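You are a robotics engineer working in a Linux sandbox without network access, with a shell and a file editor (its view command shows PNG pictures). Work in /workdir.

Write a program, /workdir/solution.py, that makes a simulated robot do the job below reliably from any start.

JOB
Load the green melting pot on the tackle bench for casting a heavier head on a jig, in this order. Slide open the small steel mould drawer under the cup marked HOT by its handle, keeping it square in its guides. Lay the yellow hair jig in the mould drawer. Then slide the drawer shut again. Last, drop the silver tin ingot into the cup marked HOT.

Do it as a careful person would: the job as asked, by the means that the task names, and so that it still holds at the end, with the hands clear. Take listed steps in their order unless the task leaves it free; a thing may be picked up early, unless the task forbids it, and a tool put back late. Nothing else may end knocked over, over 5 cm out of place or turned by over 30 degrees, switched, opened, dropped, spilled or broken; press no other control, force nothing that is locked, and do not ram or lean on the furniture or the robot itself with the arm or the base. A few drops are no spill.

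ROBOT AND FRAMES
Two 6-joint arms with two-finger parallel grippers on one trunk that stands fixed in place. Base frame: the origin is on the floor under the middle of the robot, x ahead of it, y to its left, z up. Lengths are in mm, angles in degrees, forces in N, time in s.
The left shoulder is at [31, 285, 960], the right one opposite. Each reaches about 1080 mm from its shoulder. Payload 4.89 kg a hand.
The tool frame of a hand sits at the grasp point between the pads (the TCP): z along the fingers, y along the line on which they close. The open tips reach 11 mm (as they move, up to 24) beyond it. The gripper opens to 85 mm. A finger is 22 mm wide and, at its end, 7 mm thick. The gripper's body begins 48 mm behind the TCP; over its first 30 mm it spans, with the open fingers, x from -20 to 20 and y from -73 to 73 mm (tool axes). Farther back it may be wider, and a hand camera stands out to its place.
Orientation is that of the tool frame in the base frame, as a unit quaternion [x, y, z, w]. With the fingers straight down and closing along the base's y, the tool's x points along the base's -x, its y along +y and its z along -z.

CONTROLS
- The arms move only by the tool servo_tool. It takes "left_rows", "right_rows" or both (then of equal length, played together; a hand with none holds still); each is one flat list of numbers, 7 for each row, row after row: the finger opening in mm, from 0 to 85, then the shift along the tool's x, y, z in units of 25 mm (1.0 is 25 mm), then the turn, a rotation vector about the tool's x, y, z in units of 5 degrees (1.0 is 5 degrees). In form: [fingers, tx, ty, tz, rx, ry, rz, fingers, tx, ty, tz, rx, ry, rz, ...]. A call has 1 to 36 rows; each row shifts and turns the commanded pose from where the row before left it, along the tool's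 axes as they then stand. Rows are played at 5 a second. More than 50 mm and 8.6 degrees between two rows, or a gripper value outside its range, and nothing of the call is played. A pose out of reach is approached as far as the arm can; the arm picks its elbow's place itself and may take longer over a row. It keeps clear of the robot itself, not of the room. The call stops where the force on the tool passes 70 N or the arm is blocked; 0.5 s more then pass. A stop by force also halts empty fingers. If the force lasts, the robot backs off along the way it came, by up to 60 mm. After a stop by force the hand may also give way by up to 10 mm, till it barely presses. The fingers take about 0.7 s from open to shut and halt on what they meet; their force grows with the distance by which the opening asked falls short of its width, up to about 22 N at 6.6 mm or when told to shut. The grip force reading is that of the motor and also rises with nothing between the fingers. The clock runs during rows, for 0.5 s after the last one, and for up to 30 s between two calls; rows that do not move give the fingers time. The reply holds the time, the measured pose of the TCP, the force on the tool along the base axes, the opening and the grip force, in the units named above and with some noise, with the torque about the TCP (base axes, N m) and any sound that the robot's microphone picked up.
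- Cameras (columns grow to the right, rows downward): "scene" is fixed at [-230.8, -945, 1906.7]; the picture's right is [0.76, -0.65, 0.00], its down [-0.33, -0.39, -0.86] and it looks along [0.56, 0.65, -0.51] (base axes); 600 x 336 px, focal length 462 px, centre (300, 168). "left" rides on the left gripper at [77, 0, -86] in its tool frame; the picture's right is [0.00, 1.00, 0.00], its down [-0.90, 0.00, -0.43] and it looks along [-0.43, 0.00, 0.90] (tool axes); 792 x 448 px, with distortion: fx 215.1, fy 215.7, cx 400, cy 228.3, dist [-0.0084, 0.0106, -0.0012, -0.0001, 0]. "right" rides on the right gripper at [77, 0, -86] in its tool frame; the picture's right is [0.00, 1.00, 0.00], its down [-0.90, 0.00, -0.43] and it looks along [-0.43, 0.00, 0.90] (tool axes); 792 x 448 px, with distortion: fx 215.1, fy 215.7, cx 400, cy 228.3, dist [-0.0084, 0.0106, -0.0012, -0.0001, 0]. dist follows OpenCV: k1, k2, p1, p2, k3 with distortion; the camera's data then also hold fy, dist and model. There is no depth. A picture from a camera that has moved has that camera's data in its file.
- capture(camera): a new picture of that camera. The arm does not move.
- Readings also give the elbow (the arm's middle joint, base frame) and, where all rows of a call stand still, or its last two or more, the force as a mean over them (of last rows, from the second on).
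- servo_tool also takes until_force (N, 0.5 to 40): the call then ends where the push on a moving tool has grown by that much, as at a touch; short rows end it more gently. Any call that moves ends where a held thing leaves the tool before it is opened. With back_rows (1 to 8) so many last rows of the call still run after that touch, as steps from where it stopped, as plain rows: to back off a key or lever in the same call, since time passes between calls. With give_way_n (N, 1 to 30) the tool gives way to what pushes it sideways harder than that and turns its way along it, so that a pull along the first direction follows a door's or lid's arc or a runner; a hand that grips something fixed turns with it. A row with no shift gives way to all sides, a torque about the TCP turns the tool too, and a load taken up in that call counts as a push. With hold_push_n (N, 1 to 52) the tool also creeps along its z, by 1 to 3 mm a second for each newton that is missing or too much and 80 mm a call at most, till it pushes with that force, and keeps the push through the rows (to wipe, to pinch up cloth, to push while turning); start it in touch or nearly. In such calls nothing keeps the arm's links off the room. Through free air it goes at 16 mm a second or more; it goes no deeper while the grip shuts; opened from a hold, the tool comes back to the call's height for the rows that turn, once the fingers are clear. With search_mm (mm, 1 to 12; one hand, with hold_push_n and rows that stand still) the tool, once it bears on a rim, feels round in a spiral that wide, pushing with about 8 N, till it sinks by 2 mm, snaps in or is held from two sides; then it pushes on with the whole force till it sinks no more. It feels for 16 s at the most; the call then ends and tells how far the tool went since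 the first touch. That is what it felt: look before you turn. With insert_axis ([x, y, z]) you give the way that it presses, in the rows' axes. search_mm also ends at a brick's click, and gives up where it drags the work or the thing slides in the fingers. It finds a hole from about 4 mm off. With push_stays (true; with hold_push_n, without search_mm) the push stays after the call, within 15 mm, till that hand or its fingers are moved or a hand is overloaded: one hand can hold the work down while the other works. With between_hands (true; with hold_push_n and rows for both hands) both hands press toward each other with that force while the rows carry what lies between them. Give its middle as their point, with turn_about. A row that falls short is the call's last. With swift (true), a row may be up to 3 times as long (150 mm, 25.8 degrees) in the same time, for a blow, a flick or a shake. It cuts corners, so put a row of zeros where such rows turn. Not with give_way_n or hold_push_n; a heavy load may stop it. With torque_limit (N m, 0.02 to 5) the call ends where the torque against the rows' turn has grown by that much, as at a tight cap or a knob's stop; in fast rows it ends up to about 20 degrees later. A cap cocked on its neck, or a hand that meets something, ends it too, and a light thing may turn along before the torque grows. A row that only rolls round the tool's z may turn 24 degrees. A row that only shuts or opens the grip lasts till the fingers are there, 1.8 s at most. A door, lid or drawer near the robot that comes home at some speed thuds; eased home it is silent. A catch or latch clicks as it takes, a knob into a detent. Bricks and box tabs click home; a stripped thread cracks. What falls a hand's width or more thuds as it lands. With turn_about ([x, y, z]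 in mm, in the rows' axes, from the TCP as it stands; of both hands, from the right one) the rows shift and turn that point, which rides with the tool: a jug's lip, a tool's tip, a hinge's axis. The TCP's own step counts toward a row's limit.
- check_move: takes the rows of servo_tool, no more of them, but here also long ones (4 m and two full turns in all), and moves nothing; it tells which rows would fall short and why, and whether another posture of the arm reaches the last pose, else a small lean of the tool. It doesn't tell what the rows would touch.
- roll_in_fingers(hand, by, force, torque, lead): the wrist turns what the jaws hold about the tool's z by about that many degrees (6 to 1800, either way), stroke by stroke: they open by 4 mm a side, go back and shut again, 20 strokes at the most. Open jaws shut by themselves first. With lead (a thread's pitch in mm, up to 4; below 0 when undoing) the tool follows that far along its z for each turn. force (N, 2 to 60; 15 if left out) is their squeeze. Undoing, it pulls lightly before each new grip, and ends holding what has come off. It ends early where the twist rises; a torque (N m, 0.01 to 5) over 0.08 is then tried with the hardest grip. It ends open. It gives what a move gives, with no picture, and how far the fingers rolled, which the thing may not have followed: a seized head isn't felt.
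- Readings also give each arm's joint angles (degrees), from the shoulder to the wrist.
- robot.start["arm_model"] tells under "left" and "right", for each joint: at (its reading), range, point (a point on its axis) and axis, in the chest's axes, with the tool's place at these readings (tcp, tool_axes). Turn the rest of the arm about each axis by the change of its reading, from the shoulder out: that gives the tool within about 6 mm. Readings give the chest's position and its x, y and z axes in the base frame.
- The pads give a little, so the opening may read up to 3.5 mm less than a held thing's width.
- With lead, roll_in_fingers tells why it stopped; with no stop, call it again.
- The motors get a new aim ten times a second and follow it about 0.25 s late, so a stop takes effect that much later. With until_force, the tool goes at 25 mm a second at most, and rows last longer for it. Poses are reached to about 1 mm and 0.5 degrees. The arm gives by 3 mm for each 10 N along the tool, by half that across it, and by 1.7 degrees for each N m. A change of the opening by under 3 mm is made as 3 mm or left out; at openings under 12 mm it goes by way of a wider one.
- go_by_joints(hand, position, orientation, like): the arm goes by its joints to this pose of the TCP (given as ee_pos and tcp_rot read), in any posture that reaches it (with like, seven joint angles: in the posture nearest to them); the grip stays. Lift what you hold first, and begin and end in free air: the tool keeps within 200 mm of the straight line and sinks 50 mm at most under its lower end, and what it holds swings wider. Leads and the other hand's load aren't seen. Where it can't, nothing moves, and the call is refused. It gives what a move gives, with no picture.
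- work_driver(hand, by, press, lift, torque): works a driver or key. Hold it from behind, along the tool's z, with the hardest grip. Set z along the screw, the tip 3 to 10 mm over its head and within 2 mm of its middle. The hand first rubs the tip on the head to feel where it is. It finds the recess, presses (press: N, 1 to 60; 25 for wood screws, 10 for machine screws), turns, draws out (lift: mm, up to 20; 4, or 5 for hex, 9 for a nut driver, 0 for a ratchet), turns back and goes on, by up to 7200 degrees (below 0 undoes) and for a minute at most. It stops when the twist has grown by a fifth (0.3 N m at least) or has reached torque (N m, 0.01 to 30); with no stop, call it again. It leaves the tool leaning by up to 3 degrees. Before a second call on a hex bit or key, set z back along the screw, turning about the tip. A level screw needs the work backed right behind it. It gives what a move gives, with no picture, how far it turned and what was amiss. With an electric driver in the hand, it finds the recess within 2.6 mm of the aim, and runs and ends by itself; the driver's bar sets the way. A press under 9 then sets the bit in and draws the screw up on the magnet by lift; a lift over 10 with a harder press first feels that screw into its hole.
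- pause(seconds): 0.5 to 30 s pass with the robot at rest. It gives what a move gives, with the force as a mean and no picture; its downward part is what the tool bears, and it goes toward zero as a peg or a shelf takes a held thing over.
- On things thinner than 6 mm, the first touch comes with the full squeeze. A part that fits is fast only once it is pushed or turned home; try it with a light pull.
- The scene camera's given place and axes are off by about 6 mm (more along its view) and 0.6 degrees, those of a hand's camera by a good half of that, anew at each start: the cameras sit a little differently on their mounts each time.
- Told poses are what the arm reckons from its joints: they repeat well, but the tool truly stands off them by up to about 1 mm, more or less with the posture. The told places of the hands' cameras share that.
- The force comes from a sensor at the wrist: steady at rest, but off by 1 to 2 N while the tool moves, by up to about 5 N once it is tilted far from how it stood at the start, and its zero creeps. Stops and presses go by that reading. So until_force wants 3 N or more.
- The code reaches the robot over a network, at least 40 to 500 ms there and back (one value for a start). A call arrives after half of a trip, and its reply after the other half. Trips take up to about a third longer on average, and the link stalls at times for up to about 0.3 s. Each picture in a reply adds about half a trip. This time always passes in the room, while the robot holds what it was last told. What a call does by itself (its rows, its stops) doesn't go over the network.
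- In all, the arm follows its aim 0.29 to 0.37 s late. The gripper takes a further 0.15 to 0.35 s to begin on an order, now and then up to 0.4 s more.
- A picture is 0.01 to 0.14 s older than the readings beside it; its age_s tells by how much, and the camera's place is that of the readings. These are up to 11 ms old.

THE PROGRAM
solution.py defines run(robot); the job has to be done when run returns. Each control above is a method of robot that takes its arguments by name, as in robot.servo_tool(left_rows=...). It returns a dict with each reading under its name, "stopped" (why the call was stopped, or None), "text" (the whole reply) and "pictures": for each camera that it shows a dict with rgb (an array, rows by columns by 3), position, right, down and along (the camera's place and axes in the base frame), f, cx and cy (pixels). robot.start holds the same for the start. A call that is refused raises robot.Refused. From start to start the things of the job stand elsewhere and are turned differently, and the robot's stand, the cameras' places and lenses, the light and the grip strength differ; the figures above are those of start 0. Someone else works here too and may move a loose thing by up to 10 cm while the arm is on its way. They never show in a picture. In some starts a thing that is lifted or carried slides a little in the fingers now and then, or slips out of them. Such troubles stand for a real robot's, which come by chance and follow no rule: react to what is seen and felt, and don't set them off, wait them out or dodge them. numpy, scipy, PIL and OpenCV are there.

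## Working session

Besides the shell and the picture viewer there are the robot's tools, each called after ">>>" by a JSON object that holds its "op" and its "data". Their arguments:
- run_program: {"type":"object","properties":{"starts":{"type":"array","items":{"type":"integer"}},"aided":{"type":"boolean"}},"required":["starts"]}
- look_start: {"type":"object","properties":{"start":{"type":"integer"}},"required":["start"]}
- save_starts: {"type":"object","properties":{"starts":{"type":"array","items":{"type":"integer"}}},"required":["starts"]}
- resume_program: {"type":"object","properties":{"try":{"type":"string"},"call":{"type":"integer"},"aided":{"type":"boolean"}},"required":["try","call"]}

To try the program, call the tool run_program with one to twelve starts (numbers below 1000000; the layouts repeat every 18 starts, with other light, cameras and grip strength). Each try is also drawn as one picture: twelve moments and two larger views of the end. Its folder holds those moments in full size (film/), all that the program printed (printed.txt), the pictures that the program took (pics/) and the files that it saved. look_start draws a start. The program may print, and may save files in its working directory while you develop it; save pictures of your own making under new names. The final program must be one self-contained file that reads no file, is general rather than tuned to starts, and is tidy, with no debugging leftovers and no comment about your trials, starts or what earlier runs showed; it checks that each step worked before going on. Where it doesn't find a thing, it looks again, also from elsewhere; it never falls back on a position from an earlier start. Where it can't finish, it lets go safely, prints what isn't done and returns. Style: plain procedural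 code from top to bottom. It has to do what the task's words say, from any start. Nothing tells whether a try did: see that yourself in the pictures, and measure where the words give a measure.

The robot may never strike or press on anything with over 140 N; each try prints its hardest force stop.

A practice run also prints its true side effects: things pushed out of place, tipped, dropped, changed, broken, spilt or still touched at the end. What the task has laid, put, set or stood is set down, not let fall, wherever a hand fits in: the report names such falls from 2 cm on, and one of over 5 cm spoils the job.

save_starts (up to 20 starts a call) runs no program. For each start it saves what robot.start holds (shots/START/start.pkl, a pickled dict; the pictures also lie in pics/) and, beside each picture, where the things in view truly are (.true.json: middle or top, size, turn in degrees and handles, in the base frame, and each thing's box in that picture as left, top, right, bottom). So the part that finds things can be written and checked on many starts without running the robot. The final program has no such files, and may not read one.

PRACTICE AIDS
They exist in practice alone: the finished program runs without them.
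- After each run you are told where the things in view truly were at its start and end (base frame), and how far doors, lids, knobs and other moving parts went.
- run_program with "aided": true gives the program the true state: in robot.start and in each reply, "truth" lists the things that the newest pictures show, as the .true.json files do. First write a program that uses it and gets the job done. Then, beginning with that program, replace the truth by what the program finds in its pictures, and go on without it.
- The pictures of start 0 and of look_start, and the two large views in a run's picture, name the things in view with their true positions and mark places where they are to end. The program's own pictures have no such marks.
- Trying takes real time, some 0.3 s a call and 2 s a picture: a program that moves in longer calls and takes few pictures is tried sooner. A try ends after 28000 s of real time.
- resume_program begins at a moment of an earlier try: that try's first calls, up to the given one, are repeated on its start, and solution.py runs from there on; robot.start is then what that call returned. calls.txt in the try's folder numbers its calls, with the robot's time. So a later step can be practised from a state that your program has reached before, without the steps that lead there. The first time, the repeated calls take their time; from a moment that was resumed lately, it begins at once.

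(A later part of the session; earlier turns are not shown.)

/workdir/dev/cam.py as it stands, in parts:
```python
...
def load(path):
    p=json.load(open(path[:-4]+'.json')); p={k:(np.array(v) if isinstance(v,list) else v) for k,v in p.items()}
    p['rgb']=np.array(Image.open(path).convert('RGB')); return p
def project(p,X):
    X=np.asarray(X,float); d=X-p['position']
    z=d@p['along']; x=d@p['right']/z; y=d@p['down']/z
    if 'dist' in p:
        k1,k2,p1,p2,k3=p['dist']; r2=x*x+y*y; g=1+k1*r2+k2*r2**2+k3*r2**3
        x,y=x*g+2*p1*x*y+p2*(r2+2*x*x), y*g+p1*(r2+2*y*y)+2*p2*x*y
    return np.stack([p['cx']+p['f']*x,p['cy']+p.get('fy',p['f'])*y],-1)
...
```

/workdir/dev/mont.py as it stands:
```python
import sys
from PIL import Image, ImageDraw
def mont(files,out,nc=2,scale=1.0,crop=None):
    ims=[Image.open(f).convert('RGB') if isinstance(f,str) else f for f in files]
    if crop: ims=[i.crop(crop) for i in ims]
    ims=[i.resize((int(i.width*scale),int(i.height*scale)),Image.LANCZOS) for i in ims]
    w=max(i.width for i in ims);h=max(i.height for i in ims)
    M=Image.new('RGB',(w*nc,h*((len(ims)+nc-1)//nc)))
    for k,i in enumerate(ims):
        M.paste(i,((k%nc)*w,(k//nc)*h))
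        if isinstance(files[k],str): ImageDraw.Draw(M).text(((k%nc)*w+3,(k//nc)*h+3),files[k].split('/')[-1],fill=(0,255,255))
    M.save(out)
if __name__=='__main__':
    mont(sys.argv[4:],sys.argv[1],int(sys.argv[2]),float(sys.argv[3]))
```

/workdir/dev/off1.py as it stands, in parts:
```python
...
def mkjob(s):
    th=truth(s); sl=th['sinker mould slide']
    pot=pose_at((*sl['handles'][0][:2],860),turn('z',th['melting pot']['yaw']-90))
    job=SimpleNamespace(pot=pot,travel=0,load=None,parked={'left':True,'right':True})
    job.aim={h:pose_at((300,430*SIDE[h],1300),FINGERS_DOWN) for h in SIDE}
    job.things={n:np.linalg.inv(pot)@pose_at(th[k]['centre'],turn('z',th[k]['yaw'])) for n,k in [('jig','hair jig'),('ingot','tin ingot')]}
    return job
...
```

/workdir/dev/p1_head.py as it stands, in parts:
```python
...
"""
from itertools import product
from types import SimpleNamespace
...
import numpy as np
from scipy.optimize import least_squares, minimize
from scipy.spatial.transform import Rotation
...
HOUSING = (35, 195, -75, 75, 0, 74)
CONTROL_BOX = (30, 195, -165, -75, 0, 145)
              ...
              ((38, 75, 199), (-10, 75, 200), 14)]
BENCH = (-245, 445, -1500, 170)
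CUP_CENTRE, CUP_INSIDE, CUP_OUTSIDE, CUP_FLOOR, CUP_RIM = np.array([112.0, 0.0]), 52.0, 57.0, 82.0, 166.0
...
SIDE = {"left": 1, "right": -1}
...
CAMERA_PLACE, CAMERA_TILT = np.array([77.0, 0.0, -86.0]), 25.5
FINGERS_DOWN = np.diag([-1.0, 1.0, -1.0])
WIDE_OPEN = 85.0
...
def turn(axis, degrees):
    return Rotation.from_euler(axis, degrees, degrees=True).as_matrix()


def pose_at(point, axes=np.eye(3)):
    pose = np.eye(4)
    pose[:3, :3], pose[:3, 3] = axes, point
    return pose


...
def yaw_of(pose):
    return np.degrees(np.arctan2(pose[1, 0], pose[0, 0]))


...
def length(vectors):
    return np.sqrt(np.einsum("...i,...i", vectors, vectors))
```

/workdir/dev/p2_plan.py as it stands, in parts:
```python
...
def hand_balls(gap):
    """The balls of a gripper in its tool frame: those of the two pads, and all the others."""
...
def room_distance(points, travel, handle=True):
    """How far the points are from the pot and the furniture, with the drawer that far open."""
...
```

View /workdir/pics/a.png

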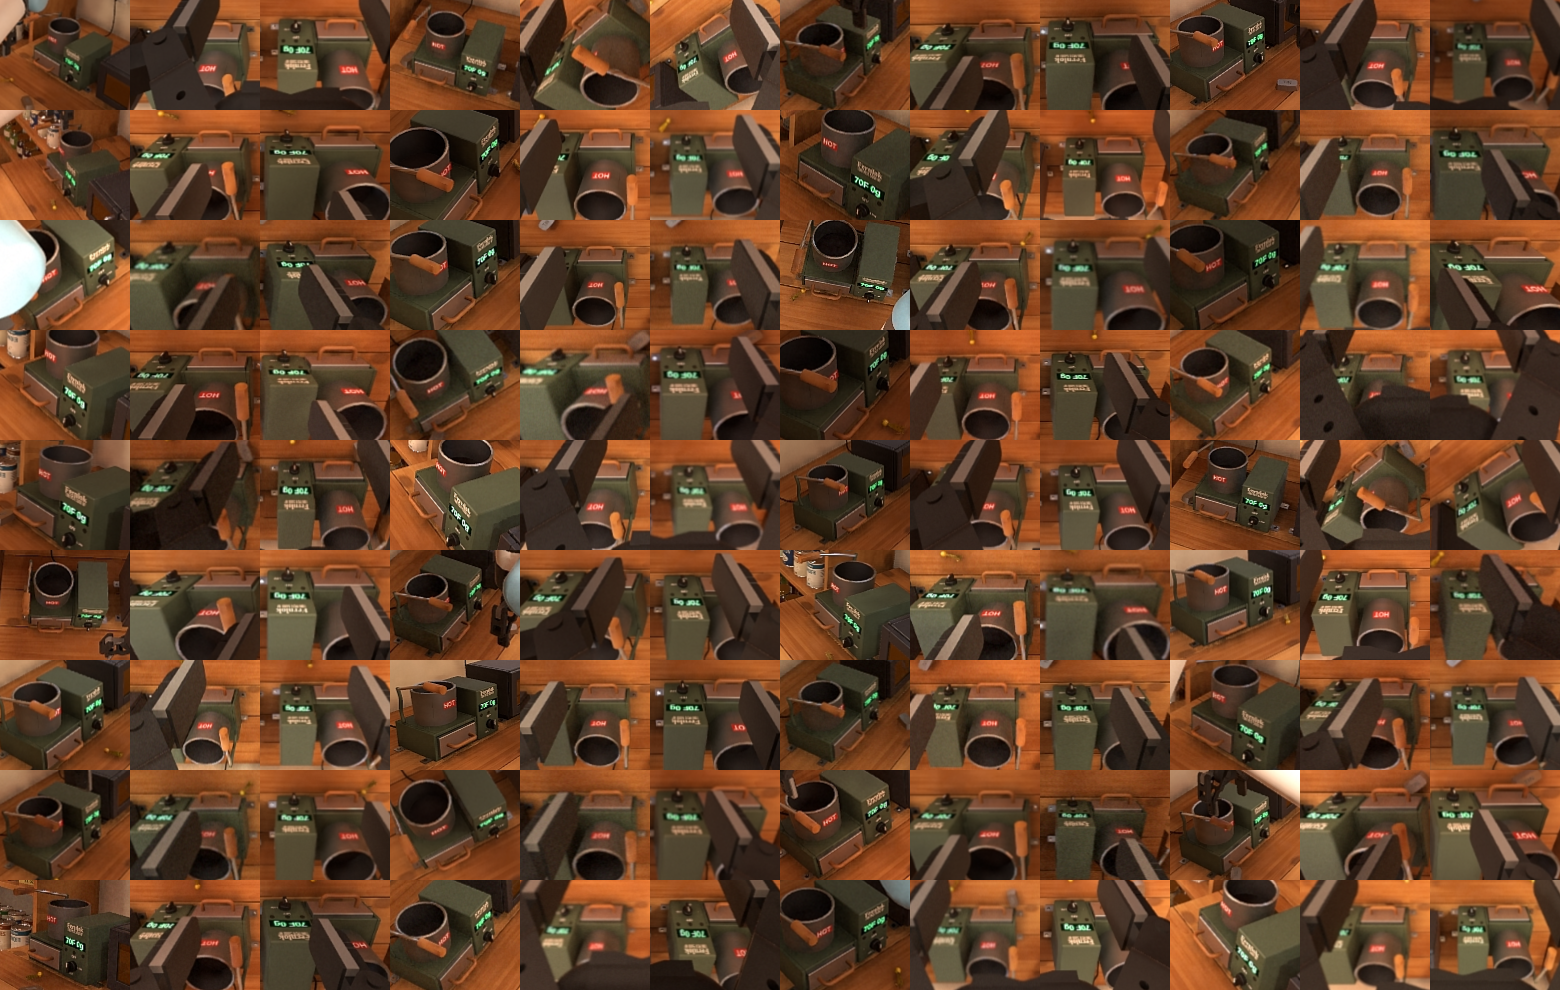

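```bash
cd /workdir/dev; cat > p3_see.py <<'E'
# ---------------------------------------------------------------------------------------------
# Pictures
# ---------------------------------------------------------------------------------------------

def make_view(camera, picture, gap):
    """A picture with its lens, its told pose in the base frame and the part that the fingers hide."""
    axes = Rotation.from_matrix(np.column_stack([picture[key] for key in ("right", "down", "along")]))
    view = SimpleNamespace(
        camera=camera, rgb=picture["rgb"].astype(np.float32), told=pose_at(picture["position"], axes.as_matrix()),
        focal=np.array([picture["f"], picture.get("fy", picture["f"])]),
        centre=np.array([picture["cx"], picture["cy"]]), dist=np.array(picture.get("dist", np.zeros(5)), float))
    view.covered = np.zeros(view.rgb.shape[:2], np.uint8)
    if camera in SIDE:
        balls = np.vstack(hand_balls(gap))
        balls = balls[balls[:, 2] > -90]
        pixels, depths = project(view, camera_in_tool(), balls[:, :3])
        for pixel, depth, radius in zip(pixels, depths, balls[:, 3]):
            if depth > 25:
                cv2.circle(view.covered, tuple(int(p) for p in pixel), int(view.focal[0] * (radius + 3) / depth), 1, -1)
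    return view


def camera_in_tool():
    return pose_at(CAMERA_PLACE, turn("y", -CAMERA_TILT) @ turn("z", 90))


def nudge(numbers):
    """The pose for a shift and a rotation vector in degrees."""
    return pose_at(numbers[:3], Rotation.from_rotvec(numbers[3:], degrees=True).as_matrix())


def camera_pose(job, view):
    """Where the camera stood in the pot's frame, with the error of its mount taken out."""
    return np.linalg.inv(job.pot) @ view.told @ nudge(job.mount[view.camera])


def project(view, camera, points):
    """The pixels and the depths of points, for a camera pose given in the points' frame."""
    local = (np.asarray(points, float) - camera[:3, 3]) @ camera[:3, :3]
    x, y = np.moveaxis(np.clip(local[..., :2] / np.maximum(local[..., 2:], 1e-6), -3, 3), -1, 0)
    k1, k2, p1, p2, k3 = view.dist
    r2 = x * x + y * y
    gain = 1 + r2 * (k1 + r2 * (k2 + r2 * k3))
    bent = np.stack([x * gain + 2 * p1 * x * y + p2 * (r2 + 2 * x * x),
                     y * gain + 2 * p2 * x * y + p1 * (r2 + 2 * y * y)], -1)
    return view.centre + view.focal * bent, local[..., 2]


def sight_line(view, camera, pixel):
    """The unit direction in which a pixel looks."""
    lens = np.array([[view.focal[0], 0, view.centre[0]], [0, view.focal[1], view.centre[1]], [0, 0, 1]])
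    direction = camera[:3, :3] @ (*cv2.undistortPoints(np.array([[pixel]], float), lens, view.dist)[0, 0], 1)
    return direction / length(direction)


def sample(image, pixels, outside=0.0):
    """The image at a two-dimensional array of pixel places."""
    return cv2.remap(image, pixels.astype(np.float32), None, cv2.INTER_LINEAR, borderValue=(outside,) * 3)


def line_is_free(job, points, eye):
    """Whether nothing of the pot or the furniture stands between each point and the eye."""
    distance = length(eye - points)
    direction = (eye - points) / distance[:, None]
    gone, free = np.full(len(points), 4.0), np.ones(len(points), bool)
    going = np.arange(len(points))
    while len(going):
        room = room_distance(points[going] + gone[going, None] * direction[going], job.travel)
        free[going] = room > 0
        gone[going] += np.maximum(room, 3)
        going = going[(room > 0) & (gone[going] < distance[going])]
    return free


def in_sight(job, view, points):
    camera = camera_pose(job, view)
    pixels, depths = project(view, camera, points)
    shown = (depths > 20) & (sample(view.covered.astype(np.float32), pixels[None], 1.0)[0] == 0)
    shown[shown] = line_is_free(job, points[shown], camera[:3, 3])
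    return shown


def ramp(values, zero, one):
    return np.clip((values - zero) / (one - zero), 0, 1)


# ---------------------------------------------------------------------------------------------
# Finding the pot
# ---------------------------------------------------------------------------------------------

def colour_maps(view):
    """How much each pixel looks like the pot's paint, its display, its HOT label and bare wood."""
    red, green, blue = np.moveaxis(cv2.GaussianBlur(view.rgb, (0, 0), 1.2) + 4, -1, 0)
    maps = {"paint": ramp(green / red, 0.8, 0.95) * ramp(green / blue, 1.1, 1.25),
            "display": ramp(green - red, 15, 70) * ramp(green - blue, 10, 40) * ramp(blue / red, 0.8, 1.0),
            "label": ramp(green / red, 0.62, 0.48) * ramp(blue / green, 0.7, 0.85),
            "wood": ramp(green / red, 0.78, 0.66) * ramp(blue / green, 0.75, 0.6)}
    return {name: cv2.GaussianBlur(image * (1 - view.covered), (0, 0), 2) for name, image in maps.items()}


def colour_marks():
    """Patches of the pot and the bench: colour, weight, outward normal and points."""
    def patch(xs, ys, zs):
        return np.array(list(product(xs, ys, zs)), float)

    depth = np.linspace(45, 180, 5)
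    return [("paint", 1.0, (0, 0, 1), patch(depth, (-155, -120, -85), [145])),
            ("paint", 0.5, (-1, 0, 0), patch([30], (-155, -85), (12, 35, 58))),
            ("paint", 0.5, (0, -1, 0), patch(depth, [-165], (90, 130))),
            ("paint", 0.5, (0, 1, 0), patch(depth, [72], (15, 40, 60))),
            ("paint", 0.5, (0, 0, 1), patch((42, 52), (-60, -40, 40, 60), [74])),
            ("display", 1.5, (-1, 0, 0), patch([30], np.linspace(-145, -95, 5), [DISPLAY[2]])),
            ("label", 1.5, (-1, 0, 0), patch([55], (-14, 0, 14), [133])),
            ("wood", 1.0, (0, 0, 1), patch((-15, -50), np.linspace(-170, 80, 6), [0]))]


def pot_pose(numbers):
    return pose_at(numbers[:3], turn("z", numbers[3]))


def likeness(views, maps, marks, pot):
    """How well the pictures bear out a pose of the pot."""
    score = 0.0
    for view, colours in zip(views, maps):
        camera = np.linalg.inv(pot) @ view.told
        for colour, weight, normal, points in marks:
            toward = camera[:3, 3] - points[0]
            facing = ramp(toward @ normal / length(toward), 0.0, 0.2)
            score += weight * facing * sample(colours[colour], project(view, camera, points)[0][None]).mean()
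    return score


def display_places(views, maps):
    """The points at which the sight lines to green lights in two pictures meet."""
    lines = []
    for view, colours in zip(views, maps):
        glow = cv2.GaussianBlur(colours["display"], (0, 0), 4)
        rows, columns = np.nonzero((glow == cv2.dilate(glow, np.ones((25, 25)))) & (glow > 0.03))
        for k in np.argsort(-glow[rows, columns])[:4]:
            lines.append((view.told[:3, 3], sight_line(view, view.told, (columns[k], rows[k]))))
    places = []
    for (eye_a, way_a), (eye_b, way_b) in combinations(lines, 2):
        far_a, far_b = np.linalg.lstsq(np.column_stack([way_a, -way_b]), eye_b - eye_a, rcond=None)[0]
        on_a, on_b = eye_a + far_a * way_a, eye_b + far_b * way_b
        place = (on_a + on_b) / 2
        if min(far_a, far_b) > 100 and length(on_a - on_b) < 45 and length(place - (0, 0, 960)) < 1400:
            if all(length(place - other) > 15 for other in places):
                places.append(place)
    return places


def rough_pot(views):
    """The pot's pose to a centimetre or two, or None where the pictures do not show it."""
    maps, marks = [colour_maps(view) for view in views], colour_marks()
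    guesses = [np.append(place - turn("z", yaw) @ DISPLAY, yaw)
               for place in display_places(views, maps) for yaw in range(-180, 180, 10)]
    if not guesses:
        return None

    def unlikeness(numbers):
        return -likeness(views, maps, marks, pot_pose(numbers))

    fits = [minimize(unlikeness, guess, method="Nelder-Mead",
                     options={"initial_simplex": guess + np.vstack([np.zeros(4), np.diag([15, 15, 15, 5])]),
                              "xatol": 0.5, "fatol": 0.01})
            for guess in sorted(guesses, key=unlikeness)[:3]]
    best = min(fits, key=lambda fit: fit.fun)
    DBG.append(-best.fun)
    return pot_pose(best.x) if -best.fun > 5 else None


E
sed -i 's/^from itertools import product/from itertools import combinations, product/' p1_head.py
python3 - <<'E'
s=open('/workdir/dev/p1_head.py').read()
s=s.replace("BENCH = (","DISPLAY = np.array([30.0, -120.0, 95.0])\nBENCH = (")
open('/workdir/dev/p1_head.py','w').write(s)
E
cat > off2.py <<'E'
from off1 import *
exec(open('p3_see.py').read())
DBG=[]
if __name__=='__main__':
  for s in map(int,sys.argv[1:]):
    d=pickle.load(open(f'../shots/{s}/start.pkl','rb')); job=mkjob(s%18); t=time.time()
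    views=[make_view(c,p,85) for c,p in d['pictures'].items()]
    pot=rough_pot(views)
    maps=[colour_maps(v) for v in views]
    if pot is None: print(s,'NONE',DBG[-1:]); continue
    e=np.linalg.inv(job.pot)@pot
    print(s,np.round(e[:3,3]),round(yaw_of(e),1),round(DBG[-1],1),[round(float(likeness([v],[m],colour_marks(),pot)),1) for v,m in zip(views,maps)],len(display_places(views,maps)),f'{time.time()-t:.1f}s')
E
python3 off2.py $(seq 0 35)
```

```text
0 [-8. -1.  5.] 1.6 7.9 [3.3, 3.1, 1.5] 1 0.4s
1 [-4. -1. -9.] 2.5 7.6 [3.2, 3.2, 1.2] 3 0.5s
2 [-3. -6. -1.] 0.9 7.3 [2.4, 2.7, 2.2] 3 0.5s
3 [ -7. -24.  -1.] 19.2 6.4 [2.3, 2.5, 1.6] 1 0.4s
4 [ 1. -6. -5.] 2.1 6.6 [2.6, 2.2, 1.8] 5 0.5s
5 [-8. -4. -5.] 1.7 8.7 [2.8, 3.5, 2.4] 1 0.4s
6 [ 5. -3. -5.] 1.4 6.6 [3.7, 2.0, 1.0] 1 0.5s
7 [-5. -5. -0.] 1.3 8.2 [2.7, 3.0, 2.6] 3 0.5s
8 [-2. -5. -3.] 3.0 8.4 [3.0, 3.0, 2.5] 3 0.5s
9 [ -2. -10.   3.] 4.1 7.4 [3.0, 2.4, 2.0] 1 0.4s
10 [ 13.   0. -14.] 1.8 8.4 [3.3, 3.4, 1.7] 3 0.4s
11 [7. 4. 1.] -1.9 7.5 [2.1, 2.5, 2.9] 1 0.3s
12 [-8. -5. 10.] 6.1 7.1 [3.1, 1.7, 2.2] 1 0.4s
13 [  1.  -7. -11.] 2.4 9.1 [3.1, 2.6, 3.4] 3 0.5s
14 [  6. -15.   0.] 2.1 6.1 [2.4, 1.8, 1.9] 1 0.4s
15 [ 19. -21. -20.] 2.5 6.0 [3.0, 1.4, 1.7] 1 0.4s
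16 [-4. -7. -1.] 3.1 6.6 [2.3, 3.0, 1.2] 1 0.4s
17 NONE [np.float64(6.574030751362443)]
18 [-14.  -3.  10.] -3.0 6.7 [2.9, 2.6, 1.2] 1 0.4s
19 [ 1. -1.  3.] 3.4 8.0 [3.4, 3.2, 1.4] 3 0.5s
20 [ -1.  -5. -10.] 2.8 8.6 [2.6, 2.7, 3.2] 1 0.4s
21 [ 8. -2.  6.] -0.3 5.7 [2.4, 2.1, 1.2] 3 0.4s
22 [  1.  -2. -11.] 2.3 9.3 [3.7, 3.0, 2.6] 5 0.5s
23 [  3.  -2. -11.] 1.5 7.1 [1.8, 2.0, 3.3] 3 0.5s
24 [ 0. -6. -8.] 0.9 8.4 [3.6, 3.1, 1.6] 1 0.4s
25 [-12. -10.   7.] 3.8 7.8 [2.6, 3.1, 2.2] 1 0.3s
26 [ -6. -10.   5.] 2.3 8.8 [3.4, 2.9, 2.6] 3 0.4s
27 [ 10.   4. -19.] 1.3 8.6 [3.8, 3.5, 1.3] 2 0.5s
28 [ 0. -4. -4.] 0.6 7.0 [2.2, 2.6, 2.2] 3 0.4s
29 [-6. -5.  3.] 1.4 7.1 [2.8, 2.0, 2.2] 1 0.4s
30 [-1. -8.  2.] 2.0 7.6 [2.2, 2.7, 2.7] 3 0.5s
31 [-1. -6. -6.] 2.1 7.4 [2.3, 2.7, 2.4] 3 0.4s
32 [-1. -0. -8.] 1.9 7.8 [2.8, 2.9, 2.1] 3 0.4s
33 [-10.   1.   5.] 2.3 7.0 [3.5, 1.3, 2.1] 1 0.4s
34 [ 37. -20. -36.] 2.3 8.7 [4.0, 1.7, 3.0] 2 0.5s
35 [ 13.   1. -13.] 1.2 8.2 [3.1, 3.3, 1.8] 1 0.4s
```

```bash
cd /workdir/dev; cat > p4_fit.py <<'E'
def edge_samples(start, end):
    start, end = np.array(start, float), np.array(end, float)
    count = int(length(end - start) / 8) + 1
    return start + (np.arange(count)[:, None] + 0.5) / count * (end - start), (end - start) / length(end - start)


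def box_outline(box, eye):
    """The edges that bound a box as seen from the eye, each with the way into the box."""
    limits, axes = np.reshape(box, (3, 2)).astype(float), np.eye(3)
    edges = []
    for along, side_a, side_b in product(range(3), (0, 1), (0, 1)):
        a, b = (along + 1) % 3, (along + 2) % 3
        corner = axes[a] * limits[a, side_a] + axes[b] * limits[b, side_b]
        normals = np.array([axes[a] * (2 * side_a - 1), axes[b] * (2 * side_b - 1)])
        if np.prod(normals @ (eye - corner)) < 0:
            ends = [corner + axes[along] * limit for limit in limits[along] + (4, -4)]
            edges.append((*ends, -normals.sum(0)))
    return edges


def panel_outline(middle, wide, high, eye):
    """The edges of a flat panel that faces the front, if the eye is well before it."""
    if middle[0] - eye[0] < 0.4 * length(eye - middle):
        return []
    half_y, half_z = np.array([0, wide / 2, 0]), np.array([0, 0, high / 2])
    return [(middle + side * out - 0.9 * run, middle + side * out + 0.9 * run, -side * out)
            for out, run in [(half_y, half_z), (half_z, half_y)] for side in (-1, 1)]


def pot_edges(eye):
    """Edges of the pot as (start, end, inward, colour weights that give more on the inward side)."""
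    greener, brighter = np.array([-1.0, 1.0, 0.0]), np.array([0.2, 0.3, 0.2])
    edges = [(*edge, greener) for edge in box_outline(CONTROL_BOX, eye) + box_outline(HOUSING, eye)]
    edges += [(*edge, greener) for edge in panel_outline(DISPLAY, *DISPLAY_SIZE, eye)]
    edges += [(*edge, -greener) for edge in panel_outline(LABEL, *LABEL_SIZE, eye)]
    if eye[2] > CUP_RIM + 60:
        ways = [np.array([np.cos(a), np.sin(a), 0]) for a in np.linspace(0, 2 * np.pi, 49)]
        for way, following in zip(ways, ways[1:]):
            edges.append(((*CUP_CENTRE, CUP_RIM) + CUP_INSIDE * way, (*CUP_CENTRE, CUP_RIM) + CUP_INSIDE * following,
                          way, brighter))
    return edges


def match_edges(job, view, edges, reach):
    """Points on the edges, their normals in the picture and the pixels at which they are seen."""
    camera = camera_pose(job, view)
    rows = [(point, run, inward / length(inward), colour) for start, end, inward, colour in edges
            for points, run in [edge_samples(start, end)] for point in points]
    points, runs, inwards, colours = (np.array(column) for column in zip(*rows))
    pixels = project(view, camera, points)[0]
    tangents = project(view, camera, points + runs)[0] - pixels
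    tangents /= np.maximum(length(tangents), 1e-9)[:, None]
    normals = tangents[:, ::-1] * (1, -1)
    normals *= np.sign(np.sum(normals * (project(view, camera, points + inwards)[0] - pixels), 1))[:, None]
    offsets = np.arange(-reach - 2, reach + 2.1, 0.5)
    across = pixels[:, None] + offsets[:, None] * normals[:, None]
    profiles = sum(sample(view.rgb, across + k * tangents[:, None]) for k in (-2, -1, 0, 1, 2)) / 5
    slopes = gaussian_filter1d(np.einsum("ijk,ik->ij", profiles, colours), 1.6, order=1)[:, 3:-3] * 2
    offsets = offsets[3:-3]
    peaks = np.argmax((slopes * np.exp(-0.5 * (offsets / reach) ** 2))[:, 1:-1], 1) + 1
    before, at, after = (slopes[np.arange(len(peaks)), peaks + k] for k in (-1, 0, 1))
    moved = offsets[peaks] + 0.25 * np.clip((after - before) / np.maximum(2 * at - before - after, 1e-6), -2, 2)
    shown = in_sight(job, view, points)
    good = shown & (at > 3.5) & (2 * at > before + after)
    return points[good], normals[good], (pixels + moved[:, None] * normals)[good], shown.sum()


def fit_pot(job, views, reaches):
    """Set the pot's pose and the cameras' mounts so that the pot's edges fall on those in the pictures.

    Gives the share of the edge points in sight that were found where they belong.
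    """
    hands = sorted({view.camera for view in views})
    for reach in reaches:
        matches = [match_edges(job, view, pot_edges(camera_pose(job, view)[:3, 3]), reach) for view in views]
        first_pot = job.pot

        def misses(numbers):
            job.pot = first_pot @ pot_pose(numbers[:4])
            job.mount.update(zip(hands, numbers[4:].reshape(-1, 6)))
            return np.concatenate([np.sum((project(view, camera_pose(job, view), points)[0] - seen) * normals, 1)
                                   for view, (points, normals, seen, _) in zip(views, matches)])

        def residuals(numbers):
            off, scale = misses(numbers), reach / 4
            mounts = numbers[4:].reshape(-1, 6) / MOUNT_ERROR
            return np.concatenate([np.sign(off) * scale * np.sqrt(np.log1p((off / scale) ** 2)),
                                   2 * mounts.ravel(), numbers[:4] / 50])

        start = np.concatenate([np.zeros(4)] + [job.mount[hand] for hand in hands])
        off = misses(least_squares(residuals, start, max_nfev=15).x)
    return np.sum(np.abs(off) < 1.5) / max(sum(match[3] for match in matches), 100)


E
python3 - <<'E'
s=open('/workdir/dev/p1_head.py').read()
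s=s.replace("DISPLAY = np.array([30.0, -120.0, 95.0])\n","DISPLAY, DISPLAY_SIZE = np.array([30.0, -120.0, 95.0]), (77, 21)\nLABEL, LABEL_SIZE = np.array([54.5, 0.0, 133.0]), (42, 18)\n")
s=s.replace("FINGERS_DOWN =","MOUNT_ERROR = np.array([3.0, 3.0, 3.0, 0.35, 0.35, 0.35])\nFINGERS_DOWN =")
s=s.replace("from scipy.optimize","from scipy.ndimage import gaussian_filter1d\nfrom scipy.optimize")
open('/workdir/dev/p1_head.py','w').write(s)
E
cat > off3.py <<'E'
from off1 import *
from cam import load
exec(open('p3_see.py').read()+open('p4_fit.py').read())
DBG=[]
np.set_printoptions(suppress=True,precision=2,linewidth=160)
job=mkjob(12); true=job.pot.copy()
views=[make_view('right',load(f'../runs/005_start12/pics/{k:03d}_right.png'),85) for k in [3,6,8,10,13,15,17,20,22]]
job.mount={'right':np.zeros(6)}
t=time.time();q=fit_pot(job,views,(10,6,3,3)); e=np.linalg.inv(true)@job.pot
print(q,e[:3,3],yaw_of(e),job.mount,time.time()-t)
# per-edge offsets in mm along inward direction
import collections
acc=collections.defaultdict(list)
for v in views:
    cam=camera_pose(job,v)
    for ed in pot_edges(cam[:3,3]):
        P,N,S,n=match_edges(job,v,[ed],4)
        if len(P)==0: continue
        inw=ed[2]/length(ed[2])
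        px=project(v,cam,P)[0]; g=np.sum((project(v,cam,P+inw)[0]-px)*N,1)
        off=np.sum((S-px)*N,1)
        key=('rim',) if ed[3][2]>0 else tuple(np.round((np.array(ed[0])+ed[1])/2).astype(int).tolist())
        acc[key].append((np.median(off),np.median(g),len(P)))
for k in sorted(acc,key=str):
    a=np.array(acc[k]); print(k,'px',a[:,0] if len(a)<10 else (a[:,0].mean(),a[:,0].std()),'px/mm',a[:,1] if len(a)<10 else a[:,1].mean())
from mont import mont; from PIL import Image
ims=[]
for v in views[:1]+views[3:8]:
    cam=camera_pose(job,v); P,N,S,n=match_edges(job,v,pot_edges(cam[:3,3]),3)
    c=project(v,cam,[(90,-45,80)])[0][0].astype(int); x0,y0=c[0]-130,c[1]-100
    im=v.rgb.copy(); im[v.covered>0]=im[v.covered>0]*0.7+(0,0,70)
    im=cv2.resize(im[max(y0,0):y0+200,x0:x0+260].astype(np.uint8),None,fx=2,fy=2,interpolation=cv2.INTER_CUBIC)
    for p in project(v,cam,P)[0]: cv2.circle(im,(int((p[0]-x0+.5)*2),int((p[1]-max(y0,0)+.5)*2)),1,(0,255,255),-1)
    ims.append(Image.fromarray(im))
mont(ims,'../pics/a.png',3)
E
python3 off3.py
```

```text
0.6283382789317508 [-0.3  -0.42  0.75] -0.32135341903759945 {'right': array([ 2.71,  2.76, -3.79, -0.04,  0.27,  0.37])} 0.9047024250030518
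('rim',) px (np.float64(1.2138870243318014), np.float64(1.3856777967097162)) px/mm 0.7517736693906152
(112, -165, 0) px [0.61] px/mm [0.64]
(112, -165, 145) px [-0.36 -0.66  0.45  1.13  0.34] px/mm [0.37 0.44 0.85 1.06 1.03]
(112, -75, 0) px [1.37] px/mm [0.61]
(112, -75, 145) px [ 0.69  0.47 -0.34] px/mm [0.56 0.8  0.64]
(115, -75, 74) px [1.57 2.79 2.41 4.5 ] px/mm [0.4  0.49 0.52 0.62]
(115, 75, 0) px [ 0.03 -0.11] px/mm [0.58 0.59]
(115, 75, 74) px [ 0.45  0.59  0.66 -0.34 -1.13  0.6   0.49] px/mm [0.45 0.57 0.5  0.58 0.8  0.58 0.49]
(195, -120, 145) px [ 0.04 -0.95 -0.8  -0.56  0.42  0.85 -0.17 -0.73] px/mm [0.48 0.4  0.35 0.49 0.74 0.87 1.12 0.59]
(195, -165, 72) px [0.94] px/mm [0.59]
(195, -75, 72) px [1.71 1.1  0.27 1.05 0.75] px/mm [0.38 0.4  0.37 0.59 0.74]
(195, 0, 74) px [0.65 0.12 0.55] px/mm [0.36 0.59 0.7 ]
(195, 75, 37) px [-0.02  0.02] px/mm [0.45 0.64]
(30, -120, 0) px [ 0.21  0.15 -0.06  0.07  0.72  0.02  0.55] px/mm [0.51 0.62 0.68 0.51 0.41 0.5  0.72]
(30, -120, 106) px [-0.08 -0.13  0.84 -0.04 -0.85] px/mm [0.49 0.71 0.82 0.6  0.73]
(30, -120, 145) px [-1.6  -0.45 -0.9 ] px/mm [0.72 1.18 0.71]
(30, -120, 84) px [0.26 0.77 1.38 0.88 0.91] px/mm [0.46 0.67 0.8  0.57 0.68]
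(30, -158, 95) px [-0.7  -0.4   0.2   0.01] px/mm [0.56 0.7  0.37 0.89]
(30, -165, 72) px [1.08 1.65 2.31 2.4  0.8  0.42] px/mm [0.58 0.71 0.75 0.56 0.4  0.68]
(30, -75, 72) px [0.55 3.5 ] px/mm [0.92 0.72]
(30, -82, 95) px [ 0.31 -0.08 -0.65  0.63 -0.28] px/mm [0.59 0.71 0.79 0.46 0.6 ]
(35, -75, 37) px [-4.5] px/mm [0.64]
(35, 0, 0) px [-1.22 -0.54 -0.09 -0.51  0.75 -1.09] px/mm [0.5  0.61 0.66 0.6  0.55 0.59]
(35, 0, 74) px [0.02 0.39] px/mm [0.78 0.45]
(35, 75, 37) px [ 0.09  0.18  0.28  0.   -0.03] px/mm [0.46 0.56 0.77 0.68 0.52]
(54, -21, 133) px [ 0.06  0.35  0.29 -0.23 -0.13] px/mm [0.61 0.69 0.74 0.57 0.49]
(54, 0, 124) px [-3.04 -3.26 -3.31 -3.22 -2.26 -3.07] px/mm [0.52 0.7  0.76 0.72 0.41 0.6 ]
(54, 0, 142) px [1.97 2.59 2.68 2.37 2.08] px/mm [0.56 0.73 0.78 0.75 0.64]
(54, 21, 133) px [-0.08 -0.02  0.03  0.13 -0.08 -0.61] px/mm [0.61 0.69 0.74 0.66 0.4  0.41]
```

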